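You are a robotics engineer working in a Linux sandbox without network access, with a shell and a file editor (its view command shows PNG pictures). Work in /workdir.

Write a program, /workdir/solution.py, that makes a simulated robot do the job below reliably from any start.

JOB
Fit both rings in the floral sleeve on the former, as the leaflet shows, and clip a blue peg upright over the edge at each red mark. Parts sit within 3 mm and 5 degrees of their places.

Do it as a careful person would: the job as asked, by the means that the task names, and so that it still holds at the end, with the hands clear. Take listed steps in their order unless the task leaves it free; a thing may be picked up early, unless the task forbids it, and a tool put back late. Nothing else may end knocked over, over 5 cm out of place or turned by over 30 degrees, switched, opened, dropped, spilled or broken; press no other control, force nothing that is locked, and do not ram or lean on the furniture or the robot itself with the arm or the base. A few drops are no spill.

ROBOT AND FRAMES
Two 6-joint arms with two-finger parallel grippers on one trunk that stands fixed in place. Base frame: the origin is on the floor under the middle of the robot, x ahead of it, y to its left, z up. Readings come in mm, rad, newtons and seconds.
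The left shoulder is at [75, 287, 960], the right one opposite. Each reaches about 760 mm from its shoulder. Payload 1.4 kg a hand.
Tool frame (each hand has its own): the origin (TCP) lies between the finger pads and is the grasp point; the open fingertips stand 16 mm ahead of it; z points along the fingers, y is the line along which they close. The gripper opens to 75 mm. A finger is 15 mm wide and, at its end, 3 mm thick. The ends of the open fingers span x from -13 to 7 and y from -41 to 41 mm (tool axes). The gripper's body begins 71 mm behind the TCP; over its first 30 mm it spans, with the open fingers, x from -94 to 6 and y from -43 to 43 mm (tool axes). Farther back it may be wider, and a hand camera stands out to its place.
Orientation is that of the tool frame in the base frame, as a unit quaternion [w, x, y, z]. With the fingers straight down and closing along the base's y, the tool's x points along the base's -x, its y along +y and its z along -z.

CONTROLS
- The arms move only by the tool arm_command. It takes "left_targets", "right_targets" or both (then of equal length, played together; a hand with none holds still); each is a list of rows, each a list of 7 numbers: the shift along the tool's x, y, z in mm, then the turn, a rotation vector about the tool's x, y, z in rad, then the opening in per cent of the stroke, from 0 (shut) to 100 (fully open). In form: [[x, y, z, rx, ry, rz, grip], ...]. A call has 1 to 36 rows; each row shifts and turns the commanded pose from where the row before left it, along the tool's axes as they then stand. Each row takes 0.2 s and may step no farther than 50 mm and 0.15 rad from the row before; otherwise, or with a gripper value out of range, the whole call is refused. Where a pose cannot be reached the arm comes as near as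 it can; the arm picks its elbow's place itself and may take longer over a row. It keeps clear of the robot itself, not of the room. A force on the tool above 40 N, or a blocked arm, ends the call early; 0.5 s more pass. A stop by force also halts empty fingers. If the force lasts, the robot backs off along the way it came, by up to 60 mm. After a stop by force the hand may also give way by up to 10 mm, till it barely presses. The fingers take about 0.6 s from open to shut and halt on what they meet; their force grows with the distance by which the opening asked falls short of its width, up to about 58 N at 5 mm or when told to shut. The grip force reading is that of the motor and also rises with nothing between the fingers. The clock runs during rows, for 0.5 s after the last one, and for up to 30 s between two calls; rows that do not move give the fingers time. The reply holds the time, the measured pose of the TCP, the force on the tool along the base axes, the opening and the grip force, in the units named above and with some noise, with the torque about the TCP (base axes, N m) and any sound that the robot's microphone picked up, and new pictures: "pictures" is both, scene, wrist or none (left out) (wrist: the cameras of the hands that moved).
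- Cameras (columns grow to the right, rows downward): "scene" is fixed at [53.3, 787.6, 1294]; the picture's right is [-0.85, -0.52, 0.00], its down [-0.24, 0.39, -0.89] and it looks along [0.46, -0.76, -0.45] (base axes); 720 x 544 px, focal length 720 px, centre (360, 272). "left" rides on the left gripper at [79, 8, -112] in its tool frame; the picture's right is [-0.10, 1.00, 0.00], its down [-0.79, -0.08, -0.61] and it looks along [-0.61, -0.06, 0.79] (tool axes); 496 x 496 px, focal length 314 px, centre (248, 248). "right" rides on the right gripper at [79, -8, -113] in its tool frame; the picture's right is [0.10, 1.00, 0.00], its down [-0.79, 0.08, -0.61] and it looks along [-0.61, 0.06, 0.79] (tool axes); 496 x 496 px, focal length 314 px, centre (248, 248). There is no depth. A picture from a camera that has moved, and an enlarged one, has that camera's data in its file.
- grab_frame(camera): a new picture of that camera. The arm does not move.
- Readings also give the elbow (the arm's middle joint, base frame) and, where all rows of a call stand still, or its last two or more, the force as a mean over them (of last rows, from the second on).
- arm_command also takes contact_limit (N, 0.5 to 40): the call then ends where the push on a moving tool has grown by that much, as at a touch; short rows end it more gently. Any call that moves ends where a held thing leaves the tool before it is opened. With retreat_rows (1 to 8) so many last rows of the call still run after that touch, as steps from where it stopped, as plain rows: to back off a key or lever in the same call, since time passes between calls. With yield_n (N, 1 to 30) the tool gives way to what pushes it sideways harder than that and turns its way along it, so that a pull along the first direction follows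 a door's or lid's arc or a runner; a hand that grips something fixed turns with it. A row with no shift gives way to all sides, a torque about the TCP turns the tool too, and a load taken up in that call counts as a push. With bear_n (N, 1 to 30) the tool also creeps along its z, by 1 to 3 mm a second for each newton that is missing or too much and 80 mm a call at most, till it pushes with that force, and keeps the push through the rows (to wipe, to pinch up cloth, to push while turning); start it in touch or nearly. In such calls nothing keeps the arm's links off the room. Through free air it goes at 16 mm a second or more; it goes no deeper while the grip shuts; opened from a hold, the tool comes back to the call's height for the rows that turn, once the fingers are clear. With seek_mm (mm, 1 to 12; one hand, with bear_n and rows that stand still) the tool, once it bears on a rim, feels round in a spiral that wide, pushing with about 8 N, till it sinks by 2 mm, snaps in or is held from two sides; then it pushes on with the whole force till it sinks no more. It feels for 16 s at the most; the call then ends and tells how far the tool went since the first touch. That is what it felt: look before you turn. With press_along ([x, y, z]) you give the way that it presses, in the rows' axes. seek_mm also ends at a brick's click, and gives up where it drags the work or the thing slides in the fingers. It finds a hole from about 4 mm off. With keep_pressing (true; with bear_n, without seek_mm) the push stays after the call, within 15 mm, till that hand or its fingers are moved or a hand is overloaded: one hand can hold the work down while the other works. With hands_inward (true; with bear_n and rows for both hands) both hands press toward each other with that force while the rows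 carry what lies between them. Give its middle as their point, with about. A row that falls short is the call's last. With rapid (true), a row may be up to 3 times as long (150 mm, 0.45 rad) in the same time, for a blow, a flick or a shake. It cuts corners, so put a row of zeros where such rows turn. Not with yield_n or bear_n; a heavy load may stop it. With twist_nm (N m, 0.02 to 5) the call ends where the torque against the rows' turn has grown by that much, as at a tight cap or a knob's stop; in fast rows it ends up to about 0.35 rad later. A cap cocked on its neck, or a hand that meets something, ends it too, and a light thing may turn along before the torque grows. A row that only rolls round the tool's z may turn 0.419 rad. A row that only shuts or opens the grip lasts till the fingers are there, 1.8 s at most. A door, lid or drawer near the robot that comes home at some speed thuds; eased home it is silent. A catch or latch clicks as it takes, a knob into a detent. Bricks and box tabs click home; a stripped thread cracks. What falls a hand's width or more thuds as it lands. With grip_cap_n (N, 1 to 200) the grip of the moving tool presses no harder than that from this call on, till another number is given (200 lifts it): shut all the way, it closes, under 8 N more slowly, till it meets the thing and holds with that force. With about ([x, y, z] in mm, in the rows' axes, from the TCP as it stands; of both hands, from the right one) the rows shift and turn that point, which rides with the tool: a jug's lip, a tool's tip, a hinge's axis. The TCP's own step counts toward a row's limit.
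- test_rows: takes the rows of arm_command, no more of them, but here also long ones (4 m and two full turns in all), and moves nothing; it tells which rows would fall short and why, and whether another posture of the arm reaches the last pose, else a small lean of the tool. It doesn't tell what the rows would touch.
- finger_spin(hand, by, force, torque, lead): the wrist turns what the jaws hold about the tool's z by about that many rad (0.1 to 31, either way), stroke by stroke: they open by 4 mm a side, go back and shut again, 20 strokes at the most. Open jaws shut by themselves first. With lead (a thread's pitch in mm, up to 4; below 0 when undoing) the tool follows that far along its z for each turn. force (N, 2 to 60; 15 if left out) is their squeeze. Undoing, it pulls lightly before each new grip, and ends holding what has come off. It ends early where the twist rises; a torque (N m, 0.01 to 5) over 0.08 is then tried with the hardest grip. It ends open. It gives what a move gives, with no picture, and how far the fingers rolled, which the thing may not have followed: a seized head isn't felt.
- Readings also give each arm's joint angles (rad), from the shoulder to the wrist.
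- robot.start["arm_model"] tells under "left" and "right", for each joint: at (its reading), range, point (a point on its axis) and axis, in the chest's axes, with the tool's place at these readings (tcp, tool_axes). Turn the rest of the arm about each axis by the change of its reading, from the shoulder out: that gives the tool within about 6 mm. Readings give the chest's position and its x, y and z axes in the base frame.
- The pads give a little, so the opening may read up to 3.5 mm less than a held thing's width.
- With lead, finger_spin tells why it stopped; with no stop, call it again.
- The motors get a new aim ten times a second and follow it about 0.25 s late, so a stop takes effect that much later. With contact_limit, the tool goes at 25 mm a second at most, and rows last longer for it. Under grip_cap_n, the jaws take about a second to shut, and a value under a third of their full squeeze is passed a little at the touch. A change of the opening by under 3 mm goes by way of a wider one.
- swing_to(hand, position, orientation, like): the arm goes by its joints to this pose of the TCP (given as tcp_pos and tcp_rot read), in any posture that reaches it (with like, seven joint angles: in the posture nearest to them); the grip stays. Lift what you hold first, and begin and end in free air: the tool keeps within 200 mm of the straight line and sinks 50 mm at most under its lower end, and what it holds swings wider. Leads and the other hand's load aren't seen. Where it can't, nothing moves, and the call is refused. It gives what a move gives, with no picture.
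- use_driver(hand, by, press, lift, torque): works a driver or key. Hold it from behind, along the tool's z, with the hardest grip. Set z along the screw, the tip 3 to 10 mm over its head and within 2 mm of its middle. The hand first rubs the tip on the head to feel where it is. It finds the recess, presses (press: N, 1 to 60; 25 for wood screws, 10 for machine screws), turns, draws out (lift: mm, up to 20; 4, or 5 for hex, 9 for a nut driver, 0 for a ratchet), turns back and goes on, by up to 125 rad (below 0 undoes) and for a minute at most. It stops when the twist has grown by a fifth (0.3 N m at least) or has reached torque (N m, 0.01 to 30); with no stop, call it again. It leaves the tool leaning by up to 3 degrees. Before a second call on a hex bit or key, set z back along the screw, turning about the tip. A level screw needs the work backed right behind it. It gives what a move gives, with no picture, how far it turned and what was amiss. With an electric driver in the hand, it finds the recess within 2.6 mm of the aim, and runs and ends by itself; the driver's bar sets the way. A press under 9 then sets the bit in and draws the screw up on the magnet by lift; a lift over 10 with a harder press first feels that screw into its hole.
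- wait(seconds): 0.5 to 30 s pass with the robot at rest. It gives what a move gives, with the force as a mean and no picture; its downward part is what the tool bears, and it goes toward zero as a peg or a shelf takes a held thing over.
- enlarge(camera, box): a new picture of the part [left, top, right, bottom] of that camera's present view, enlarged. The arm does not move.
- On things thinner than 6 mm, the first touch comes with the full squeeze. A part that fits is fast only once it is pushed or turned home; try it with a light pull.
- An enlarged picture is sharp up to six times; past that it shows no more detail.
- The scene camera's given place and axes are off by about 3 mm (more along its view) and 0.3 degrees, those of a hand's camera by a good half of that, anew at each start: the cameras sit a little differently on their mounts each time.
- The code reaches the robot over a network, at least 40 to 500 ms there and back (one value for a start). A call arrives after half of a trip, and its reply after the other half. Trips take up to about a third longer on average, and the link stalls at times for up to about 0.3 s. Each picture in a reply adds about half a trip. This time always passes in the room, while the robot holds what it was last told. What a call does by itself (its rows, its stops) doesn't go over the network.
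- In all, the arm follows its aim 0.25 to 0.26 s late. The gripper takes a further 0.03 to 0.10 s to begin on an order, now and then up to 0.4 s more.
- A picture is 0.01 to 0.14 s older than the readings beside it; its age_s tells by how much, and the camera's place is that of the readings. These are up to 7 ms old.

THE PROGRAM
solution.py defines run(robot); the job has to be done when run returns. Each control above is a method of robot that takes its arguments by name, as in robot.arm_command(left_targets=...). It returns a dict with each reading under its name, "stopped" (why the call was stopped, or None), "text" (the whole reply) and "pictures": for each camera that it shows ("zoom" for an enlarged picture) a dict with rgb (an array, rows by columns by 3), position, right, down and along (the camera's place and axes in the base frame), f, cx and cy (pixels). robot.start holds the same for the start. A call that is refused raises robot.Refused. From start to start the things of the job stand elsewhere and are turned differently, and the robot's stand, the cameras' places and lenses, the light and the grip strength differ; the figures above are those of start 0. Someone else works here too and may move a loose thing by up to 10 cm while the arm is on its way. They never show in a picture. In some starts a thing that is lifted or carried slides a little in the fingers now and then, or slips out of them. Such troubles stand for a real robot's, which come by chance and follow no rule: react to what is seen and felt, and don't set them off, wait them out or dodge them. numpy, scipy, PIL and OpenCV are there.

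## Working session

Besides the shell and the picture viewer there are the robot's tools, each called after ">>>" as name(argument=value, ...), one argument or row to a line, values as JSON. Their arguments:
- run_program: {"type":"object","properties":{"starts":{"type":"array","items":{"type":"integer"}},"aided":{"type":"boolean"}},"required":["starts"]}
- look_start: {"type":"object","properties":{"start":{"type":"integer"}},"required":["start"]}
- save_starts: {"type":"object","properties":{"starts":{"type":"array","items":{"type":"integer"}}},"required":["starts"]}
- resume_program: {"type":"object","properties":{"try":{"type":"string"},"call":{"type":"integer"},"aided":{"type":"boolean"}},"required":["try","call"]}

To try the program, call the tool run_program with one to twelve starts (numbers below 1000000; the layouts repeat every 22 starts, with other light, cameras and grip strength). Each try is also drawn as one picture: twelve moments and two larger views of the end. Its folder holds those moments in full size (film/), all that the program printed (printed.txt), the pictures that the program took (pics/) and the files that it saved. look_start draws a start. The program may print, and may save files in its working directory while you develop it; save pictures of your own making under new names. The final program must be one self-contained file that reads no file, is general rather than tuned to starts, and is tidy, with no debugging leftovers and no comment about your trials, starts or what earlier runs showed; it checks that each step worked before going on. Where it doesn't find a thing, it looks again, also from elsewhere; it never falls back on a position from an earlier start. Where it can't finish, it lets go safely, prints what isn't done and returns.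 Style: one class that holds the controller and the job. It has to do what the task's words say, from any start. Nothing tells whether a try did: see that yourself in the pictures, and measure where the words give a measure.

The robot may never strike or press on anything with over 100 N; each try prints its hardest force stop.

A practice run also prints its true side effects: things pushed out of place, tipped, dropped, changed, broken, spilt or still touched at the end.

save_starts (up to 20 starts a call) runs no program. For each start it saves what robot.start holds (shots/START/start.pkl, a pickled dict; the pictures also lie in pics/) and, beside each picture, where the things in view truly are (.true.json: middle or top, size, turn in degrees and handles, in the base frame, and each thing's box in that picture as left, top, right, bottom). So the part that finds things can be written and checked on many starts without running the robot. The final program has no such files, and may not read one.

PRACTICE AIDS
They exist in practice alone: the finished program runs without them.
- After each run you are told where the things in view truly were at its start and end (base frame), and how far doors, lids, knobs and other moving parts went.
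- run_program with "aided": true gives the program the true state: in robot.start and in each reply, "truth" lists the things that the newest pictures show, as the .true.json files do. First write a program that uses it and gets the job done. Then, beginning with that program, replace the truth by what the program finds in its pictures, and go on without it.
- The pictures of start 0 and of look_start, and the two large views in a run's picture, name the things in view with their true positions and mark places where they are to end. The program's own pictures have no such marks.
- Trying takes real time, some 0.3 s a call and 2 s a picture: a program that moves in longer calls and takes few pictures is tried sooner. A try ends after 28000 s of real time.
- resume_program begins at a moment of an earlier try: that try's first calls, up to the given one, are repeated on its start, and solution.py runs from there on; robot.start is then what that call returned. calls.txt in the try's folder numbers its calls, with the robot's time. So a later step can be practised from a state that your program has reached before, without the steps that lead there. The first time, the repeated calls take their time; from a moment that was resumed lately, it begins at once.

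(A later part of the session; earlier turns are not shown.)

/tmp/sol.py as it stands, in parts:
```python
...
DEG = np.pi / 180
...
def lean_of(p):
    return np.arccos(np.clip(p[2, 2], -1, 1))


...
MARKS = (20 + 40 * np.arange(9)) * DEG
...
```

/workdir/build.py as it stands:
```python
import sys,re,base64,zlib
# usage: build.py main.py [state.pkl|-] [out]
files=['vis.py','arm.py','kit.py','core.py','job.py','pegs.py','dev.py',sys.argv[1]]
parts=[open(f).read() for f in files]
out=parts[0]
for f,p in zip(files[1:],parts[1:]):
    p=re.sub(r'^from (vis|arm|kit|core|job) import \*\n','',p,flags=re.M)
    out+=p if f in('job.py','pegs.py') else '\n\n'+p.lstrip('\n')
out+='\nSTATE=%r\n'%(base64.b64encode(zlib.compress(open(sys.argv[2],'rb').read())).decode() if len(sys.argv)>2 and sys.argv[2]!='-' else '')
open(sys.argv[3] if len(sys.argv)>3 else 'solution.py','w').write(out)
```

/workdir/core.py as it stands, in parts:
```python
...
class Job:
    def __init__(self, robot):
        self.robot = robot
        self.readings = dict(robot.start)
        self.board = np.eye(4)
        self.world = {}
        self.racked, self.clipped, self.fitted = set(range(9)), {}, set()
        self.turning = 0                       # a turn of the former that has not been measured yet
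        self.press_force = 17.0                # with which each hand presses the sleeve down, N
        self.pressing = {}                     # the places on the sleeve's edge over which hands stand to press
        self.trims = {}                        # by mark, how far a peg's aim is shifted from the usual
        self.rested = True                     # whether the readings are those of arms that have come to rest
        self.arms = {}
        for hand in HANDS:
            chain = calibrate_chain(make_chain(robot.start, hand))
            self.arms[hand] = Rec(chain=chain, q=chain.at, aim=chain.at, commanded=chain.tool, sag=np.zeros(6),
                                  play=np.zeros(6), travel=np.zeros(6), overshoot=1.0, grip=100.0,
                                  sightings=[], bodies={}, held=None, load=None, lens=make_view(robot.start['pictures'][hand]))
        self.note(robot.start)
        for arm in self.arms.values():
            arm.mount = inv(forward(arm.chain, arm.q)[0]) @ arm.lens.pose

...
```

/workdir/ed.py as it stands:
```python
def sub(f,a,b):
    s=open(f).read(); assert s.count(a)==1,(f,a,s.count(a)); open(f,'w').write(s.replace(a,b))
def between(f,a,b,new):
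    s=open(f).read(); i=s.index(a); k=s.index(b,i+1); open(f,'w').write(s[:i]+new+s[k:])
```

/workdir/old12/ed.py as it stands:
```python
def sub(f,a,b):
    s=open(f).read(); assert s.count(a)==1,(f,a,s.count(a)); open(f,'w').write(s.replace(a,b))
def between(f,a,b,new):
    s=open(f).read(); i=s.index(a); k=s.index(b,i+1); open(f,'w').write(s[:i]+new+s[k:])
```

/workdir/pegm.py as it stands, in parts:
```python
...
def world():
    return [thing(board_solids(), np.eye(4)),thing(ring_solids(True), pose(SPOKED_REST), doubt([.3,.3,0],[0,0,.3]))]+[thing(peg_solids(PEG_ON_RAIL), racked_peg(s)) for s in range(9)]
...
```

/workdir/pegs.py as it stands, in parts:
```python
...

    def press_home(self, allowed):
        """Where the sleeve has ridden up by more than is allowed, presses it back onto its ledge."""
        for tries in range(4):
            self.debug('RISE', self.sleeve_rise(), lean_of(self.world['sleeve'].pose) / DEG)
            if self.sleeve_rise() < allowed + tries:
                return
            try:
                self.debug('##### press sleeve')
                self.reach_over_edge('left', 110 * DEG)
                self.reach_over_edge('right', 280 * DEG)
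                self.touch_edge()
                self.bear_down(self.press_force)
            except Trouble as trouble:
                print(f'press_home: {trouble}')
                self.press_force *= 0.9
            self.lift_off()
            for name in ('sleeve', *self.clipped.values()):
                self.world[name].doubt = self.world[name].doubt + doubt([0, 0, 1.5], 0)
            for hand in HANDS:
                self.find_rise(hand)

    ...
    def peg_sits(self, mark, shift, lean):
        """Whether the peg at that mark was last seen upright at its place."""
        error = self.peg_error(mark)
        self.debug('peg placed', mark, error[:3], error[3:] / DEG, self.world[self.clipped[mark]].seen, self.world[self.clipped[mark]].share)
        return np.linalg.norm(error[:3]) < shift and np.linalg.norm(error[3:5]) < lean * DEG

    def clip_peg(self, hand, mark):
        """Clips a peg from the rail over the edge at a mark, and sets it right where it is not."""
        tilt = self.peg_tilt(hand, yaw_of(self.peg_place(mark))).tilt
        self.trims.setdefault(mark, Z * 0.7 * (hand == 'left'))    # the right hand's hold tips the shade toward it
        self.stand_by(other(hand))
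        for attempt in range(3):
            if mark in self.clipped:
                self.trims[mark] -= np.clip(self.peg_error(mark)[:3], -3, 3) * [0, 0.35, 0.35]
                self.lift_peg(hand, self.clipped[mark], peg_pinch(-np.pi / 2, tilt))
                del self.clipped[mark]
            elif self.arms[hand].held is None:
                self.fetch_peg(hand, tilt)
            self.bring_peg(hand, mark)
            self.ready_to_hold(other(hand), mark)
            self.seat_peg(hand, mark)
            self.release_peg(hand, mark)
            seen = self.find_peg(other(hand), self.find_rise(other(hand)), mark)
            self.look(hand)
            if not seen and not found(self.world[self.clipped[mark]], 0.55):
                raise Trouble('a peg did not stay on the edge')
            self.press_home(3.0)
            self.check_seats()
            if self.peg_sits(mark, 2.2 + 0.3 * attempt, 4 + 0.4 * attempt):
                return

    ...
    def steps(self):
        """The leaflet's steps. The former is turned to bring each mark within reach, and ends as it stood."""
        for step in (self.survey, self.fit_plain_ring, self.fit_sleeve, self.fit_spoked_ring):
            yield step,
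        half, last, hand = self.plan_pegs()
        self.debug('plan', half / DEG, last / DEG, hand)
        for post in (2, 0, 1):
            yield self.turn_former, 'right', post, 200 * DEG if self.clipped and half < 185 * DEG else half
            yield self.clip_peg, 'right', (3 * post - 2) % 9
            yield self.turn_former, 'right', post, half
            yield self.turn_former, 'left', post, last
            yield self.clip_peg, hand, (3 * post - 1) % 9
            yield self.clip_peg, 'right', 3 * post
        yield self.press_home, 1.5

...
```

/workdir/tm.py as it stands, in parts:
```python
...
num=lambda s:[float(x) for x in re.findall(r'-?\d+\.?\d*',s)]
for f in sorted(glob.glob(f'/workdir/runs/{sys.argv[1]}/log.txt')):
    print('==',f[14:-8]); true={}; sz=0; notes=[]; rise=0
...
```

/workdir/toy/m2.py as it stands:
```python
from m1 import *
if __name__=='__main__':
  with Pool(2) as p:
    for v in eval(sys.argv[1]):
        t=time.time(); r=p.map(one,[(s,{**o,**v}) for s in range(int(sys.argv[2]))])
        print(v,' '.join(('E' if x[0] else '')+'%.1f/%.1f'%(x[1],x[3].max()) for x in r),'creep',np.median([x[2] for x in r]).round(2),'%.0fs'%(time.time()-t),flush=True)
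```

>>> run_program(
  starts=[29,46,26,32],
  aided=true,
)

```text
start 29: the program ran to its end; ended at 868 s after 554 calls; force stops 0; side effects: none; picture: runs/052_start29/film.png
truly, at the start (base frame, mm): plain ring middle [529.0, 385.0, 767.0], turned -90.0 degrees; floral sleeve middle [634.0, 230.0, 807.0], turned -90.0 degrees; spoked ring middle [629.0, -200.0, 773.0], turned -90.0 degrees; blue peg middle [462.0, -96.0, 806.0], turned 0.0 degrees; blue peg middle [462.0, -127.0, 806.0], turned 0.0 degrees; blue peg middle [462.0, -158.0, 806.0], turned 0.0 degrees; blue peg middle [462.0, -189.0, 806.0], turned 0.0 degrees; blue peg middle [462.0, -220.0, 806.0], turned 0.0 degrees; blue peg middle [462.0, -251.0, 806.0], turned 0.0 degrees; blue peg middle [462.0, -282.0, 806.0], turned 0.0 degrees; blue peg middle [462.0, -313.0, 806.0], turned 0.0 degrees; blue peg middle [462.0, -344.0, 806.0], turned 0.0 degrees; blue peg lever middle [454.0, -220.0, 803.0], turned to 9.7 degrees (shut 0.0, open 15.0); blue peg lever middle [454.0, -189.0, 803.0], turned to 9.7 degrees (shut 0.0, open 15.0); blue peg lever middle [454.0, -251.0, 803.0], turned to 9.7 degrees (shut 0.0, open 15.0); blue peg lever middle [454.0, -158.0, 803.0], turned to 9.7 degrees (shut 0.0, open 15.0)
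truly, at the end (base frame, mm): floral sleeve middle [634.0, 41.0, 831.0], turned -131.0 degrees; spoked ring middle [635.0, 41.0, 888.0], turned -91.0 degrees; blue peg middle [573.0, -8.0, 908.0], turned 102.0 degrees; blue peg middle [706.0, 12.0, 906.0], turned 43.0 degrees; blue peg middle [624.0, 118.0, 908.0], turned 85.0 degrees; blue peg middle [575.0, 92.0, 907.0], turned 55.0 degrees; blue peg middle [675.0, 107.0, 907.0], turned 14.0 degrees; blue peg middle [708.0, 64.0, 906.0], turned -15.0 degrees; blue peg middle [671.0, -28.0, 905.0], turned -156.0 degrees; blue peg middle [618.0, -36.0, 907.0], turned 148.0 degrees; blue peg middle [556.0, 42.0, 907.0], turned 77.0 degrees; blue peg lever middle [581.0, 87.0, 904.0], turned to 11.4 degrees (shut 0.0, open 15.0); blue peg lever middle [625.0, 110.0, 905.0], turned to 10.3 degrees (shut 0.0, open 15.0); blue peg lever middle [564.0, 42.0, 905.0], turned to 11.7 degrees (shut 0.0, open 15.0); blue peg lever middle [620.0, -28.0, 905.0], turned to 10.9 degrees (shut 0.0, open 15.0); blue peg lever middle [579.0, -3.0, 905.0], turned to 11.4 degrees (shut 0.0, open 15.0)
truly, parts that move: blue peg lever turns from 0 (shut) to 15 (open) degrees: 9.7 at the start, 9.5 to 9.7 on the way, 9.5 at the end; blue peg lever turns from 0 (shut) to 15 (open) degrees: 9.7 at the start, 9.5 to 9.7 on the way, 9.5 at the end; blue peg lever turns from 0 (shut) to 15 (open) degrees: 9.7 at the start, 9.5 to 9.7 on the way, 9.5 at the end; blue peg lever turns from 0 (shut) to 15 (open) degrees: 9.7 at the start, 9.5 to 9.7 on the way, 9.5 at the end; blue peg lever turns from 0 (shut) to 15 (open) degrees: 9.7 at the start, 9.5 to 9.7 on the way, 9.5 at the end; blue peg lever turns from 0 (shut) to 15 (open) degrees: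 9.7 at the start, 9.5 to 9.7 on the way, 9.5 at the end; blue peg lever turns from 0 (shut) to 15 (open) degrees: 9.7 at the start, 9.5 to 9.7 on the way, 9.5 at the end; blue peg lever turns from 0 (shut) to 15 (open) degrees: 9.7 at the start, 9.5 to 9.7 on the way, 9.5 at the end
before {'left': -1.2, 'right': -2.1} {'left': [-0.8, 0.5], 'right': [-1.2, -1.9]} [634.0, 42.0, 831.0] [635.0, 41.0, 888.0] [7, 4, 6, 5, 5, 5, 4, 6, 7]
17 {'left': -2.9, 'right': -2.9} {'left': [-0.6, 0.7], 'right': [-0.6, -1.5]} [634.0, 42.0, 830.0] [635.0, 41.0, 888.0] [6, 4, 6, 5, 5, 5, 4, 6, 6]
22 {'left': -2.8, 'right': -2.9} {'left': [-0.5, 0.5], 'right': [-1.0, -2.1]} [634.0, 41.0, 830.0] [635.0, 41.0, 888.0] [7, 5, 6, 6, 6, 5, 4, 6, 6]
27 {'left': -2.6, 'right': -2.7} {'left': [-0.4, 0.2], 'right': [-0.4, -1.8]} [634.0, 41.0, 830.0] [635.0, 41.0, 888.0] [7, 5, 7, 6, 6, 6, 4, 7, 6]
left {'left': -3.0, 'right': -2.0} {'left': [-0.4, 0.5], 'right': [0.1, -1.6]} [634.0, 41.0, 831.0] [635.0, 41.0, 888.0] [7, 5, 7, 6, 6, 6, 5, 7, 7]
right {'left': -1.6, 'right': -2.0} {'left': [0.2, 0.7], 'right': [-0.7, -1.6]} [634.0, 41.0, 831.0] [635.0, 41.0, 888.0] [8, 6, 8, 7, 7, 6, 5, 7, 7]
rise 2.3
rise 1.9
Done.

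start 46: the program ran to its end; ended at 1150 s after 598 calls; force stops 0; side effects: none; picture: runs/052_start46/film.png
truly, at the start (base frame, mm): plain ring middle [529.0, 335.0, 767.0], turned -90.0 degrees; floral sleeve middle [634.0, 180.0, 807.0], turned -90.0 degrees; spoked ring middle [629.0, -250.0, 773.0], turned -90.0 degrees; blue peg middle [462.0, -146.0, 806.0], turned 0.0 degrees; blue peg middle [462.0, -177.0, 806.0], turned 0.0 degrees; blue peg middle [462.0, -208.0, 806.0], turned 0.0 degrees; blue peg middle [462.0, -239.0, 806.0], turned 0.0 degrees; blue peg middle [462.0, -270.0, 806.0], turned 0.0 degrees; blue peg middle [462.0, -301.0, 806.0], turned 0.0 degrees; blue peg middle [462.0, -363.0, 806.0], turned 0.0 degrees; blue peg middle [462.0, -394.0, 806.0], turned 0.0 degrees; blue peg lever middle [454.0, -394.0, 803.0], turned to 9.7 degrees (shut 0.0, open 15.0); blue peg lever middle [454.0, -363.0, 803.0], turned to 9.7 degrees (shut 0.0, open 15.0); blue peg lever middle [454.0, -332.0, 803.0], turned to 9.7 degrees (shut 0.0, open 15.0); blue peg lever middle [454.0, -301.0, 803.0], turned to 9.7 degrees (shut 0.0, open 15.0); blue peg lever middle [454.0, -270.0, 803.0], turned to 9.7 degrees (shut 0.0, open 15.0)
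truly, at the end (base frame, mm): floral sleeve middle [634.0, -8.0, 830.0], turned -131.0 degrees; spoked ring middle [634.0, -9.0, 888.0], turned -91.0 degrees; blue peg middle [573.0, -58.0, 907.0], turned 107.0 degrees; blue peg middle [706.0, -38.0, 907.0], turned 20.0 degrees; blue peg middle [622.0, 68.0, 908.0], turned 66.0 degrees; blue peg middle [575.0, 42.0, 907.0], turned 59.0 degrees; blue peg middle [675.0, 57.0, 908.0], turned 17.0 degrees; blue peg middle [708.0, 16.0, 908.0], turned -24.0 degrees; blue peg middle [671.0, -78.0, 907.0], turned -145.0 degrees; blue peg middle [619.0, -86.0, 908.0], turned 137.0 degrees; blue peg middle [556.0, -9.0, 908.0], turned 79.0 degrees; blue peg lever middle [581.0, 37.0, 905.0], turned to 11.3 degrees (shut 0.0, open 15.0); blue peg lever middle [623.0, 60.0, 905.0], turned to 10.9 degrees (shut 0.0, open 15.0); blue peg lever middle [564.0, -9.0, 905.0], turned to 10.7 degrees (shut 0.0, open 15.0); blue peg lever middle [621.0, -78.0, 905.0], turned to 9.8 degrees (shut 0.0, open 15.0); blue peg lever middle [579.0, -53.0, 905.0], turned to 10.4 degrees (shut 0.0, open 15.0)
truly, parts that move: blue peg lever turns from 0 (shut) to 15 (open) degrees: 9.7 at the start, 9.5 to 9.7 on the way, 9.5 at the end; blue peg lever turns from 0 (shut) to 15 (open) degrees: 9.7 at the start, 9.5 to 9.7 on the way, 9.5 at the end; blue peg lever turns from 0 (shut) to 15 (open) degrees: 9.7 at the start, 9.5 to 9.7 on the way, 9.5 at the end; blue peg lever turns from 0 (shut) to 15 (open) degrees: 9.7 at the start, 9.5 to 9.7 on the way, 9.5 at the end; blue peg lever turns from 0 (shut) to 15 (open) degrees: 9.7 at the start, 9.5 to 9.7 on the way, 9.5 at the end; blue peg lever turns from 0 (shut) to 15 (open) degrees: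 9.7 at the start, 9.5 to 9.7 on the way, 9.5 at the end; blue peg lever turns from 0 (shut) to 15 (open) degrees: 9.7 at the start, 9.5 to 9.7 on the way, 9.5 at the end; blue peg lever turns from 0 (shut) to 15 (open) degrees: 9.7 at the start, 9.5 to 9.7 on the way, 9.5 at the end
{'left': -1.5, 'right': -0.9} {'left': [-0.9, 0.8], 'right': [-0.4, -1.4]} [634.0, -8.0, 831.0] [635.0, -9.0, 888.0] [6, 4, 6, 5, 6, 6, 6, 7, 6]
17 {'left': -1.0, 'right': -1.6} {'left': [-0.3, 0.8], 'right': [-0.6, -1.5]} [634.0, -8.0, 831.0] [635.0, -9.0, 888.0] [6, 4, 6, 5, 6, 6, 6, 6, 6]
22 {'left': -2.7, 'right': -2.8} {'left': [-1.0, 0.4], 'right': [-0.8, -1.0]} [635.0, -9.0, 830.0] [635.0, -9.0, 888.0] [5, 5, 6, 5, 6, 6, 6, 6, 6]
press_home: an arm was stopped: stopped in row 12 (right hand): the arm was blocked (hand on something outside); the commanded pose is now the measured one
before {'left': -1.8, 'right': -1.0} {'left': [-1.0, 1.2], 'right': [-0.9, -0.9]} [635.0, -8.0, 830.0] [635.0, -9.0, 888.0] [6, 5, 7, 6, 7, 7, 6, 6, 6]
17 {'left': -1.7, 'right': -0.6} {'left': [-0.4, 1.3], 'right': [-0.8, -0.7]} [635.0, -8.0, 830.0] [635.0, -9.0, 888.0] [6, 5, 7, 6, 7, 7, 6, 6, 6]
22 {'left': -1.5, 'right': -0.7} {'left': [-0.5, 1.3], 'right': [-0.5, -0.5]} [635.0, -8.0, 830.0] [635.0, -9.0, 888.0] [6, 5, 7, 6, 7, 7, 6, 6, 7]
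press_home: an arm was stopped: stopped in row 11 (right hand): the arm was blocked (hand on something outside); the commanded pose is now the measured one
before {'left': -1.1, 'right': -0.9} {'left': [-1.1, 0.6], 'right': [-1.1, -1.7]} [635.0, -8.0, 830.0] [634.0, -9.0, 888.0] [6, 5, 7, 6, 7, 7, 6, 7, 7]
17 {'left': -0.7, 'right': -0.7} {'left': [-0.4, 0.3], 'right': [-0.4, -1.6]} [635.0, -9.0, 830.0] [634.0, -9.0, 888.0] [6, 6, 7, 6, 7, 7, 6, 7, 7]
22 {'left': -1.0, 'right': -0.8} {'left': [-0.5, 0.3], 'right': [-0.6, -1.3]} [635.0, -9.0, 830.0] [634.0, -9.0, 888.0] [6, 6, 7, 7, 7, 7, 7, 7, 7]
press_home: an arm was stopped: stopped in row 11 (right hand): the arm was blocked (hand on something outside); the commanded pose is now the measured one
before {'left': -0.8, 'right': -0.6} {'left': [-0.5, 0.7], 'right': [-0.1, -1.1]} [635.0, -9.0, 831.0] [634.0, -9.0, 888.0] [7, 6, 8, 7, 8, 8, 7, 7, 8]
17 {'left': -0.6, 'right': -1.2} {'left': [-0.3, 0.2], 'right': [-0.8, -0.9]} [635.0, -9.0, 831.0] [634.0, -9.0, 888.0] [7, 6, 8, 7, 8, 8, 7, 7, 8]
22 {'left': -1.3, 'right': -0.9} {'left': [-0.3, 0.9], 'right': [-0.2, -1.0]} [634.0, -8.0, 830.0] [634.0, -9.0, 888.0] [7, 6, 8, 7, 8, 8, 7, 7, 8]
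press_home: an arm was stopped: stopped in row 11 (right hand): the arm was blocked (hand on something outside); the commanded pose is now the measured one
The job is given up.
Not done: the peg at mark 5 sits amiss; the peg at mark 2 sits amiss.

start 26: the program ran to its end; ended at 1005 s after 688 calls; force stops 0; side effects: none; picture: runs/052_start26/film.png
truly, at the start (base frame, mm): plain ring middle [529.0, 285.0, 767.0], turned -90.0 degrees; floral sleeve middle [634.0, 130.0, 807.0], turned -90.0 degrees; spoked ring middle [629.0, -300.0, 773.0], turned -90.0 degrees; blue peg middle [462.0, -196.0, 806.0], turned 0.0 degrees; blue peg middle [462.0, -227.0, 806.0], turned 0.0 degrees; blue peg middle [462.0, -258.0, 806.0], turned 0.0 degrees; blue peg middle [462.0, -289.0, 806.0], turned 0.0 degrees; blue peg middle [462.0, -320.0, 806.0], turned 0.0 degrees; blue peg middle [462.0, -382.0, 806.0], turned 0.0 degrees; blue peg middle [462.0, -413.0, 806.0], turned 0.0 degrees; blue peg middle [462.0, -444.0, 806.0], turned 0.0 degrees; blue peg lever middle [454.0, -444.0, 803.0], turned to 9.7 degrees (shut 0.0, open 15.0); blue peg lever middle [454.0, -413.0, 803.0], turned to 9.7 degrees (shut 0.0, open 15.0); blue peg lever middle [454.0, -382.0, 803.0], turned to 9.7 degrees (shut 0.0, open 15.0); blue peg lever middle [454.0, -351.0, 803.0], turned to 9.7 degrees (shut 0.0, open 15.0); blue peg lever middle [454.0, -196.0, 803.0], turned to 9.7 degrees (shut 0.0, open 15.0)
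truly, at the end (base frame, mm): floral sleeve middle [634.0, -59.0, 830.0], turned -131.0 degrees; spoked ring middle [633.0, -59.0, 888.0], turned -91.0 degrees; blue peg middle [573.0, -109.0, 907.0], turned 113.0 degrees; blue peg middle [706.0, -87.0, 907.0], turned -84.0 degrees; blue peg middle [620.0, 18.0, 909.0], turned 29.0 degrees; blue peg middle [575.0, -7.0, 908.0], turned 56.0 degrees; blue peg middle [674.0, 8.0, 909.0], turned -14.0 degrees; blue peg middle [707.0, -33.0, 908.0], turned -53.0 degrees; blue peg middle [671.0, -127.0, 909.0], turned -141.0 degrees; blue peg middle [619.0, -136.0, 907.0], turned 168.0 degrees; blue peg middle [555.0, -59.0, 907.0], turned 71.0 degrees; blue peg lever middle [580.0, -12.0, 905.0], turned to 11.2 degrees (shut 0.0, open 15.0); blue peg lever middle [622.0, 10.0, 906.0], turned to 10.8 degrees (shut 0.0, open 15.0); blue peg lever middle [563.0, -59.0, 905.0], turned to 11.0 degrees (shut 0.0, open 15.0); blue peg lever middle [620.0, -128.0, 905.0], turned to 9.7 degrees (shut 0.0, open 15.0); blue peg lever middle [579.0, -104.0, 905.0], turned to 10.4 degrees (shut 0.0, open 15.0)
truly, parts that move: blue peg lever turns from 0 (shut) to 15 (open) degrees: 9.7 at the start, 9.6 to 9.7 on the way, 9.6 at the end; blue peg lever turns from 0 (shut) to 15 (open) degrees: 9.7 at the start, 9.6 to 9.7 on the way, 9.6 at the end; blue peg lever turns from 0 (shut) to 15 (open) degrees: 9.7 at the start, 9.5 to 9.7 on the way, 9.5 at the end; blue peg lever turns from 0 (shut) to 15 (open) degrees: 9.7 at the start, 9.5 to 9.7 on the way, 9.5 at the end; blue peg lever turns from 0 (shut) to 15 (open) degrees: 9.7 at the start, 9.5 to 9.7 on the way, 9.5 at the end; blue peg lever turns from 0 (shut) to 15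 (open) degrees: 9.7 at the start, 9.5 to 9.7 on the way, 9.5 at the end; blue peg lever turns from 0 (shut) to 15 (open) degrees: 9.7 at the start, 9.5 to 9.7 on the way, 9.5 at the end; blue peg lever turns from 0 (shut) to 15 (open) degrees: 9.7 at the start, 9.5 to 9.7 on the way, 9.5 at the end
, 'right': [-0.5, -1.3]} [634.0, -58.0, 831.0] [634.0, -60.0, 889.0] [4, 4, 7, 6, 6, 6, 6, 6, 6]
17 {'left': -1.9, 'right': -0.8} {'left': [-1.4, 2.1], 'right': [-0.6, -1.4]} [634.0, -58.0, 831.0] [634.0, -59.0, 888.0] [4, 4, 6, 6, 6, 6, 6, 6, 6]
22 {'left': -3.3, 'right': -1.9} {'left': [-1.2, 0.8], 'right': [-0.2, -1.2]} [634.0, -58.0, 830.0] [634.0, -59.0, 888.0] [4, 5, 7, 6, 7, 6, 6, 5, 5]
press_home: an arm was stopped: stopped in row 12 (right hand): the arm was blocked (hand on something outside); the commanded pose is now the measured one
before {'left': -1.3, 'right': -2.0} {'left': [0.1, 1.2], 'right': [-0.4, -0.3]} [634.0, -58.0, 830.0] [634.0, -59.0, 888.0] [5, 5, 7, 7, 7, 6, 7, 6, 6]
17 {'left': -1.3, 'right': -2.2} {'left': [0.3, 0.6], 'right': [-0.5, -0.9]} [634.0, -58.0, 830.0] [634.0, -59.0, 888.0] [5, 5, 7, 6, 7, 7, 7, 6, 6]
22 {'left': -1.6, 'right': -2.4} {'left': [-0.3, 0.8], 'right': [-0.7, -0.9]} [634.0, -58.0, 830.0] [634.0, -59.0, 888.0] [5, 6, 7, 7, 7, 7, 7, 6, 6]
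press_home: an arm was stopped: stopped in row 12 (right hand): the arm was blocked (hand on something outside); the commanded pose is now the measured one
before {'left': -1.8, 'right': -1.2} {'left': [0.2, 1.1], 'right': [-1.3, -1.0]} [634.0, -59.0, 830.0] [634.0, -59.0, 888.0] [5, 6, 7, 7, 8, 7, 8, 6, 6]
17 {'left': -1.4, 'right': -1.1} {'left': [-0.3, 0.8], 'right': [-1.3, -0.3]} [634.0, -58.0, 830.0] [634.0, -59.0, 888.0] [5, 6, 8, 7, 8, 7, 8, 6, 6]
22 {'left': -1.6, 'right': -1.8} {'left': [-0.3, 0.5], 'right': [-0.6, -1.0]} [634.0, -58.0, 830.0] [634.0, -59.0, 888.0] [5, 6, 8, 7, 8, 7, 8, 6, 6]
press_home: an arm was stopped: stopped in row 12 (right hand): the arm was blocked (hand on something outside); the commanded pose is now the measured one
before {'left': -1.5, 'right': -1.8} {'left': [-0.8, 1.0], 'right': [-1.7, -0.6]} [634.0, -58.0, 830.0] [634.0, -59.0, 888.0] [6, 7, 8, 8, 9, 8, 8, 7, 7]
17 {'left': -1.2, 'right': -1.6} {'left': [0.4, 0.8], 'right': [-1.5, -0.6]} [634.0, -58.0, 830.0] [634.0, -59.0, 888.0] [6, 7, 8, 8, 9, 8, 8, 7, 7]
22 {'left': -1.6, 'right': -2.0} {'left': [-0.3, 0.5], 'right': [-0.9, -0.7]} [633.0, -58.0, 830.0] [634.0, -59.0, 888.0] [6, 7, 9, 8, 9, 8, 8, 7, 7]
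press_home: an arm was stopped: stopped in row 12 (right hand): the arm was blocked (hand on something outside); the commanded pose is now the measured one
The job is given up.
Not done: the peg at mark 5 sits amiss; the peg at mark 8 sits amiss; the peg at mark 2 sits amiss.

start 32: the program ran to its end; ended at 880 s after 603 calls; force stops 0; side effects: none; picture: runs/052_start32/film.png
truly, at the start (base frame, mm): plain ring middle [429.0, 235.0, 767.0], turned -90.0 degrees; floral sleeve middle [534.0, 80.0, 807.0], turned -90.0 degrees; spoked ring middle [529.0, -350.0, 773.0], turned -90.0 degrees; blue peg middle [362.0, -246.0, 806.0], turned 0.0 degrees; blue peg middle [362.0, -277.0, 806.0], turned 0.0 degrees; blue peg middle [362.0, -308.0, 806.0], turned 0.0 degrees; blue peg middle [362.0, -339.0, 806.0], turned 0.0 degrees; blue peg middle [362.0, -370.0, 806.0], turned 0.0 degrees; blue peg middle [362.0, -401.0, 806.0], turned 0.0 degrees; blue peg middle [362.0, -432.0, 806.0], turned 0.0 degrees; blue peg middle [362.0, -463.0, 806.0], turned 0.0 degrees; blue peg middle [362.0, -494.0, 806.0], turned 0.0 degrees; blue peg lever middle [354.0, -277.0, 803.0], turned to 9.7 degrees (shut 0.0, open 15.0); blue peg lever middle [354.0, -246.0, 803.0], turned to 9.7 degrees (shut 0.0, open 15.0); blue peg lever middle [354.0, -308.0, 803.0], turned to 9.7 degrees (shut 0.0, open 15.0); blue peg lever middle [354.0, -339.0, 803.0], turned to 9.7 degrees (shut 0.0, open 15.0)
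truly, at the end (base frame, mm): floral sleeve middle [534.0, -108.0, 830.0], turned -131.0 degrees; spoked ring middle [534.0, -109.0, 888.0], turned -91.0 degrees; blue peg middle [475.0, -159.0, 907.0], turned 67.0 degrees; blue peg middle [607.0, -137.0, 907.0], turned 39.0 degrees; blue peg middle [521.0, -32.0, 908.0], turned 68.0 degrees; blue peg middle [475.0, -58.0, 908.0], turned 52.0 degrees; blue peg middle [575.0, -42.0, 908.0], turned 23.0 degrees; blue peg middle [608.0, -84.0, 908.0], turned 2.0 degrees; blue peg middle [573.0, -176.0, 906.0], turned -141.0 degrees; blue peg middle [521.0, -186.0, 907.0], turned 79.0 degrees; blue peg middle [456.0, -110.0, 907.0], turned -60.0 degrees; blue peg lever middle [481.0, -63.0, 906.0], turned to 11.1 degrees (shut 0.0, open 15.0); blue peg lever middle [522.0, -40.0, 906.0], turned to 11.2 degrees (shut 0.0, open 15.0); blue peg lever middle [481.0, -155.0, 904.0], turned to 10.3 degrees (shut 0.0, open 15.0); blue peg lever middle [522.0, -178.0, 904.0], turned to 9.8 degrees (shut 0.0, open 15.0); blue peg lever middle [464.0, -110.0, 905.0], turned to 10.9 degrees (shut 0.0, open 15.0)
truly, parts that move: blue peg lever turns from 0 (shut) to 15 (open) degrees: 9.7 at the start, 9.5 to 9.7 on the way, 9.5 at the end; blue peg lever turns from 0 (shut) to 15 (open) degrees: 9.7 at the start, 9.5 to 9.7 on the way, 9.5 at the end; blue peg lever turns from 0 (shut) to 15 (open) degrees: 9.7 at the start, 9.6 to 9.7 on the way, 9.6 at the end; blue peg lever turns from 0 (shut) to 15 (open) degrees: 9.7 at the start, 9.6 to 9.7 on the way, 9.6 at the end; blue peg lever turns from 0 (shut) to 15 (open) degrees: 9.6 at the start, 9.6 to 9.6 on the way, 9.6 at the end; blue peg lever turns from 0 (shut)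 to 15 (open) degrees: 9.6 at the start, 9.5 to 9.6 on the way, 9.5 at the end; blue peg lever turns from 0 (shut) to 15 (open) degrees: 9.5 at the start, 9.5 to 9.5 on the way, 9.5 at the end; blue peg lever turns from 0 (shut) to 15 (open) degrees: 9.5 at the start, 9.5 to 9.5 on the way, 9.5 at the end
before {'left': -0.8, 'right': -1.8} {'left': [-0.5, 1.4], 'right': [-0.9, -2.2]} [534.0, -109.0, 831.0] [535.0, -109.0, 888.0] [6, 5, 6, 6, 6, 5, 6, 6, 7]
17 {'left': -1.1, 'right': -2.2} {'left': [-0.5, 0.7], 'right': [-1.4, -1.8]} [535.0, -108.0, 831.0] [535.0, -109.0, 888.0] [5, 5, 6, 6, 6, 6, 6, 6, 6]
22 {'left': -2.7, 'right': -2.9} {'left': [-0.4, 0.9], 'right': [-1.1, -1.8]} [535.0, -108.0, 830.0] [535.0, -109.0, 888.0] [5, 6, 6, 6, 6, 6, 5, 5, 5]
press_home: an arm was stopped: stopped in row 12 (left hand): the arm was blocked (hand on something outside); the commanded pose is now the measured one
before {'left': -1.7, 'right': -2.0} {'left': [-0.4, 1.1], 'right': [-2.2, 0.2]} [535.0, -108.0, 830.0] [535.0, -109.0, 888.0] [6, 6, 7, 6, 7, 6, 5, 6, 6]
17 {'left': -2.1, 'right': -2.2} {'left': [0.2, 1.4], 'right': [-2.2, 0.4]} [535.0, -108.0, 830.0] [535.0, -109.0, 888.0] [6, 6, 7, 6, 7, 7, 6, 6, 6]
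22 {'left': -2.0, 'right': -2.0} {'left': [0.5, 0.5], 'right': [-0.8, 0.1]} [535.0, -108.0, 830.0] [535.0, -109.0, 888.0] [6, 6, 7, 6, 7, 7, 6, 6, 6]
press_home: an arm was stopped: stopped in row 12 (left hand): the arm was blocked (hand on something outside); the commanded pose is now the measured one
before {'left': -1.3, 'right': -1.6} {'left': [1.0, 2.2], 'right': [-1.1, -0.7]} [535.0, -108.0, 830.0] [535.0, -109.0, 888.0] [6, 6, 7, 7, 7, 7, 6, 6, 6]
17 {'left': -1.4, 'right': -1.7} {'left': [0.6, 2.0], 'right': [-0.6, -0.5]} [535.0, -108.0, 830.0] [535.0, -109.0, 888.0] [6, 6, 7, 7, 7, 7, 6, 6, 6]
22 {'left': -1.9, 'right': -1.8} {'left': [0.5, 0.8], 'right': [-1.0, -0.4]} [535.0, -108.0, 830.0] [535.0, -109.0, 888.0] [6, 7, 7, 7, 8, 7, 6, 6, 7]
press_home: an arm was stopped: stopped in row 13 (left hand): the arm was blocked (hand on something outside); the commanded pose is now the measured one
before {'left': -1.5, 'right': -1.7} {'left': [0.5, 0.9], 'right': [-1.5, -0.7]} [535.0, -108.0, 830.0] [535.0, -109.0, 888.0] [6, 7, 8, 7, 8, 7, 6, 6, 7]
17 {'left': -1.3, 'right': -1.8} {'left': [-0.4, 0.5], 'right': [-1.9, -0.3]} [535.0, -108.0, 830.0] [534.0, -109.0, 888.0] [6, 7, 8, 8, 8, 8, 6, 6, 7]
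22 {'left': -1.2, 'right': -2.2} {'left': [0.4, 0.8], 'right': [-1.6, -0.6]} [535.0, -108.0, 830.0] [534.0, -109.0, 888.0] [6, 7, 8, 8, 8, 8, 6, 6, 7]
press_home: an arm was stopped: stopped in row 12 (left hand): the arm was blocked (hand on something outside); the commanded pose is now the measured one
The job is given up.
Done.
```

```bash
cd /workdir && cat > /tmp/e.py <<'EOF'
import sys; sys.path.insert(0,'/workdir')
from ed import *
sub('core.py',"self.press_force = 17.0 ","self.press_force = 22.0 ")
sub('pegs.py','''    def press_home(self, allowed):
        """Where the sleeve has ridden up by more than is allowed, presses it back onto its ledge."""
        for tries in range(4):
''','''    def press_home(self, anyway=False):
        """Presses the sleeve back onto its ledge, where it has plainly ridden up or where that is asked for anyway."""
        for allowed in (-np.inf, 2.9, 3.6, 4.5) if anyway else (3.2, 4, 5, 6):
''')
sub('pegs.py',"allowed + tries:","allowed:")
sub('pegs.py',"self.press_home(3.0)\n","if len(self.clipped) < len(MARKS):\n                self.press_home()\n")
sub('pegs.py',"yield self.press_home, 1.5","yield self.press_home, True")
sub('pegs.py',"if self.peg_sits(mark, 2.2 + 0.3 * attempt, 4 + 0.4 * attempt):","if self.peg_sits(mark, 2.3 + 0.3 * attempt, 4 + 0.4 * attempt) and lean_of(self.world['spoked'].pose) < 2.2 * DEG:")
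EOF
python3 /tmp/e.py; python3 tm.py '052*' | cut -c1-150 | grep -v "^ *[0-9]* t[0-9]* s.*peg[0-9].*\]$" | head -60; grep -n "def clip_peg" -A30 pegs.py
```

```text
== 052_start26
  168 t194 s+0(-0.0) -3.5   .    .    .    .    .    .    .    .  peg4[-0.4 +0.7 -0.6|-0 -0] turn +1.9 -0.7
  216 t265 s+0(-0.4) -3.5 -2.5   .    .    .    .    .    .    .  peg5[-0.9 +1.2 +2.8|-0 -0] turn hold -1.2 +1.0
  253 t310 s+0(-0.4) -2.5 -4.5   .    .    .    .    .    .    .  peg5[-0.3 +0.1 -2.1|-0 +0] hold +0.0
  278 t347 s+0(-0.9) -2.5 -4.5 -1.5   .    .    .    .    .    .  peg6[-0.2 +0.3 +0.1|-1 -1] -0.2
  317 t407 s+0(+0.8) -2.5 -4.5 -1.5 -1.5   .    .    .    .    .  peg7[-0.1 +0.1 +1.0|-2 -0] turn hold +0.3
  378 t494 s+1(+0.4) -1.5 -3.5 -1.5 -0.5 -3.5   .    .    .    .  peg8[+0.6 -1.0 +1.2|-1 +2] turn turn hold +1.2 +0.3
  415 t554 s+1(+0.9) -1.5 -3.5 -0.5 -0.5 -3.5 -2.5   .    .    .  peg0[+0.3 +1.1 -0.0|-1 +1] hold +1.6 -0.4
  457 t617 s+1(+1.6)   .  -2.5 -0.5 -0.5 -2.5 -1.5 -1.5   .    .  peg1[+0.5 -0.0 +0.6|-1 +1] turn hold +0.1
  520 t707 s+2(+1.9) -0.5 -2.5 -0.5 +0.5 -0.5 +0.5 +0.5 +1.5   .  peg2[+0.6 +0.2 +1.2|-0 +1] turn turn hold +1.0
  572 t783 s+2(+2.3) +0.5 -0.5 +0.5 +0.5 -1.5 -0.5 +0.5 +0.5 +0.5 peg3[+0.2 -1.3 +0.4|-1 +0] hold -1.0 +1.3 +2.3 -0.1
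       end s+1(+2.3) +1.5 +1.5 +1.5 +3.5 +1.5 +2.5 +3.5 +3.5 +2.5  TROUBLE an arm was stopped: stopped in row 12 (rig TROUBLE an arm was stopped: stop
== 052_start29
  177 t221 s+0(+0.4) -2.5   .    .    .    .    .    .    .    .  peg4[-0.3 -0.2 +1.2|-0 -0] turn +0.5
  220 t293 s+0(+0.0) -2.5 -1.5   .    .    .    .    .    .    .  peg5[-1.0 -0.0 +0.6|+0 -1] turn hold +0.6
  250 t338 s+0(+0.6) -2.5 -1.5 -1.5   .    .    .    .    .    .  peg6[-0.2 -0.3 +0.5|+0 -0] +0.8
  289 t404 s+0(+0.6) -1.5 -1.5 -1.5 -4.5   .    .    .    .    .  peg7[+0.4 -0.3 -1.8|-0 +0] turn hold -0.6
  337 t484 s+1(+0.4) -0.5 -0.5 -0.5 -3.5 -3.5   .    .    .    .  peg8[+0.2 +0.3 -1.6|+0 +0] turn hold +0.9 +0.3 -0.7
  378 t552 s+1(+0.8) -0.5 -0.5 -0.5 -2.5 -2.5 -3.5   .    .    .  peg0[+0.5 -0.6 -0.6|-0 +1] hold +1.3 -0.1
  424 t627 s+1(+1.3) +0.5 +0.5 +0.5 -2.5 -2.5 -2.5 -2.5   .    .  peg1[+0.8 +0.4 -0.6|+0 +1] turn hold -0.1
  471 t705 s+2(+1.9) +0.5 +0.5 +0.5 -1.5 -1.5 -0.5 -0.5 +0.5   .  peg2[+0.2 -0.3 +0.2|-1 -0] turn hold +0.0
  513 t779 s+2(+2.2) +1.5 +1.5 +1.5 -1.5 -1.5 -1.5 -1.5 -0.5 -0.5 peg3[+0.8 +0.7 +0.2|-1 +0] hold +1.4 +0.5
       end s+2(+2.2) +1.5 +2.5 +1.5 -0.5 +0.5 +0.5 +1.5 +2.5 +1.5 
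== 052_start32
  171 t185 s+0(+0.8) -2.5   .    .    .    .    .    .    .    .  peg4[-0.4 -0.4 +0.2|-0 -0] turn +1.0
  211 t246 s+0(-0.1) -1.5 -2.5   .    .    .    .    .    .    .  peg5[-0.1 -0.4 -0.4|-1 -0] turn hold +0.1
  241 t287 s+0(+0.7) -2.5 -3.5 -1.5   .    .    .    .    .    .  peg6[-0.2 +0.7 +0.0|-1 -0] +1.4 +0.3
  279 t345 s+0(+0.5) -2.5 -2.5 -1.5 -1.5   .    .    .    .    .  peg7[-0.2 +0.4 -0.0|-2 -0] turn hold -0.2
  330 t421 s+1(+0.3) -0.5 -1.5 -0.5 -1.5 -2.5   .    .    .    .  peg8[+0.5 -1.3 -0.6|+0 +0] turn turn hold +0.5
  364 t475 s+1(+1.1) -0.5 -1.5 -0.5 -1.5 -1.5 -1.5   .    .    .  peg0[+0.3 -0.6 +0.5|-1 +1] hold -0.3
  404 t534 s+1(+1.4) +0.5 -0.5 +0.5 -0.5 -1.5 -1.5 -0.5   .    .  peg1[+0.5 -0.5 +0.6|-1 +1] turn hold +0.1
  457 t612 s+2(+1.8) +0.5 -0.5 -0.5 +0.5 +0.5 +0.5 +1.5 +0.5   .  peg2[+0.2 +0.3 +0.6|-1 +0] turn turn hold +0.7
  488 t664 s+2(+2.2) +1.5 +0.5 +0.5 +0.5 -0.5 -0.5 +0.5 +0.5 +0.5 peg3[+0.5 +0.4 +0.8|-3 +1] hold +0.4
       end s+1(+2.2) +1.5 +1.5 +1.5 +0.5 +1.5 +2.5 +2.5 +2.5 +2.5  TROUBLE an arm was stopped: stopped in row 12 (lef TROUBLE an arm was stopped: stop
== 052_start46
  158 t249 s+0(+0.4) -3.5   .    .    .    .    .    .    .    .  peg4[-0.8 +0.3 +0.2|+0 -1] turn -0.8
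  219 t358 s+0(+0.0) -3.5 -2.5   .    .    .    .    .    .    .  peg5[-0.7 -0.5 +0.2|+0 -0] turn hold -1.1 +0.7 +0.4
  241 t401 s+0(+0.5) -3.5 -2.5 -1.5   .    .    .    .    .    .  peg6[-0.1 +0.5 +0.9|-0 -1] +0.6
  285 t486 s+0(+0.6) -2.5 -2.5 -0.5 -1.5   .    .    .    .    .  peg7[-0.2 -0.4 +0.5|-0 -0] turn hold +0.9
  332 t577 s+1(-0.0) -1.5 -1.5 -0.5 -1.5 -3.5   .    .    .    .  peg8[+0.9 -0.5 -0.3|+0 +0] turn hold -1.0 -1.0
  364 t644 s+1(+0.8) -1.5 -1.5 -0.5 -0.5 -3.5 -2.5   .    .    .  peg0[+0.0 +0.6 +0.6|-0 +1] hold -0.0
  402 t720 s+2(+1.7) +0.5 -0.5 +0.5 -0.5 -2.5 -1.5 -1.5   .    .  peg1[+0.8 -0.3 +0.4|-0 +1] turn hold -0.0
  440 t799 s+2(+1.8) +0.5 -0.5 +0.5 +0.5 -1.5 +0.5 +0.5 -0.5   .  peg2[+0.5 +0.7 -0.2|-1 -0] turn hold -0.5
  482 t881 s+2(+2.3) +1.5 +0.5 +1.5 +0.5 -1.5 -0.5 -0.5 -0.5 -0.5 peg3[+0.5 +0.4 -0.3|-1 +0] hold -1.1 -0.6
       end s+1(+2.3) +2.5 +1.5 +2.5 +1.5 +1.5 +2.5 +2.5 +2.5 +1.5  TROUBLE an arm was stopped: stopped in row 12 (rig TROUBLE an arm was stopped: stop
366:    def clip_peg(self, hand, mark):
367-        """Clips a peg from the rail over the edge at a mark, and sets it right where it is not."""
368-        tilt = self.peg_tilt(hand, yaw_of(self.peg_place(mark))).tilt
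369-        self.trims.setdefault(mark, Z * 0.7 * (hand == 'left'))    # the right hand's hold tips the shade toward it
370-        self.stand_by(other(hand))
371-        for attempt in range(3):
372-            if mark in self.clipped:
373-                self.trims[mark] -= np.clip(self.peg_error(mark)[:3], -3, 3) * [0, 0.35, 0.35]
374-                self.lift_peg(hand, self.clipped[mark], peg_pinch(-np.pi / 2, tilt))
375-                del self.clipped[mark]
376-            elif self.arms[hand].held is None:
377-                self.fetch_peg(hand, tilt)
378-            self.bring_peg(hand, mark)
379-            self.ready_to_hold(other(hand), mark)
380-            self.seat_peg(hand, mark)
381-            self.release_peg(hand, mark)
382-            seen = self.find_peg(other(hand), self.find_rise(other(hand)), mark)
383-            self.look(hand)
384-            if not seen and not found(self.world[self.clipped[mark]], 0.55):
385-                raise Trouble('a peg did not stay on the edge')
386-            if len(self.clipped) < len(MARKS):
387-                self.press_home()
388-            self.check_seats()
389-            if self.peg_sits(mark, 2.3 + 0.3 * attempt, 4 + 0.4 * attempt) and lean_of(self.world['spoked'].pose) < 2.2 * DEG:
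390-                return
391-
392-    def plan_pegs(self):
393-        """The bearings at which the right and the left hand stop turning each post, and the hand for the peg before it."""
394-        def post(hand, angle):
395-            return self.post_tilt(hand, angle).cost
396-
```

```bash
cd /workdir && cat > /tmp/e.py <<'EOF'
import sys; sys.path.insert(0,'/workdir')
from ed import *
sub('pegs.py',"if len(self.clipped) < len(MARKS):\n                self.press_home()\n","self.press_home()\n")
EOF
python3 /tmp/e.py; grep -n "press_home\|press_force" pegs.py core.py; python3 build.py m2.py && timeout 300 python3 dry.py 04 2>&1 | grep -E "UNREACH|TROUBLE|Done|Not done|^time|plan [0-9]|Error|Traceback"
```

```text
pegs.py:175:    def press_home(self, anyway=False):
pegs.py:186:                self.bear_down(self.press_force)
pegs.py:188:                print(f'press_home: {trouble}')
pegs.py:189:                self.press_force *= 0.9
pegs.py:386:            self.press_home()
pegs.py:422:        yield self.press_home, True
core.py:37:        self.press_force = 22.0                # with which each hand presses the sleeve down, N
[120] plan 200.0 120.0 left
Done.
time 631.3000000000006 looks 117 calls 227 cpu 9.804854011000002
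[122] plan 170.0 125.0 right
Done.
time 621.7000000000006 looks 116 calls 223 cpu 10.29023918
```

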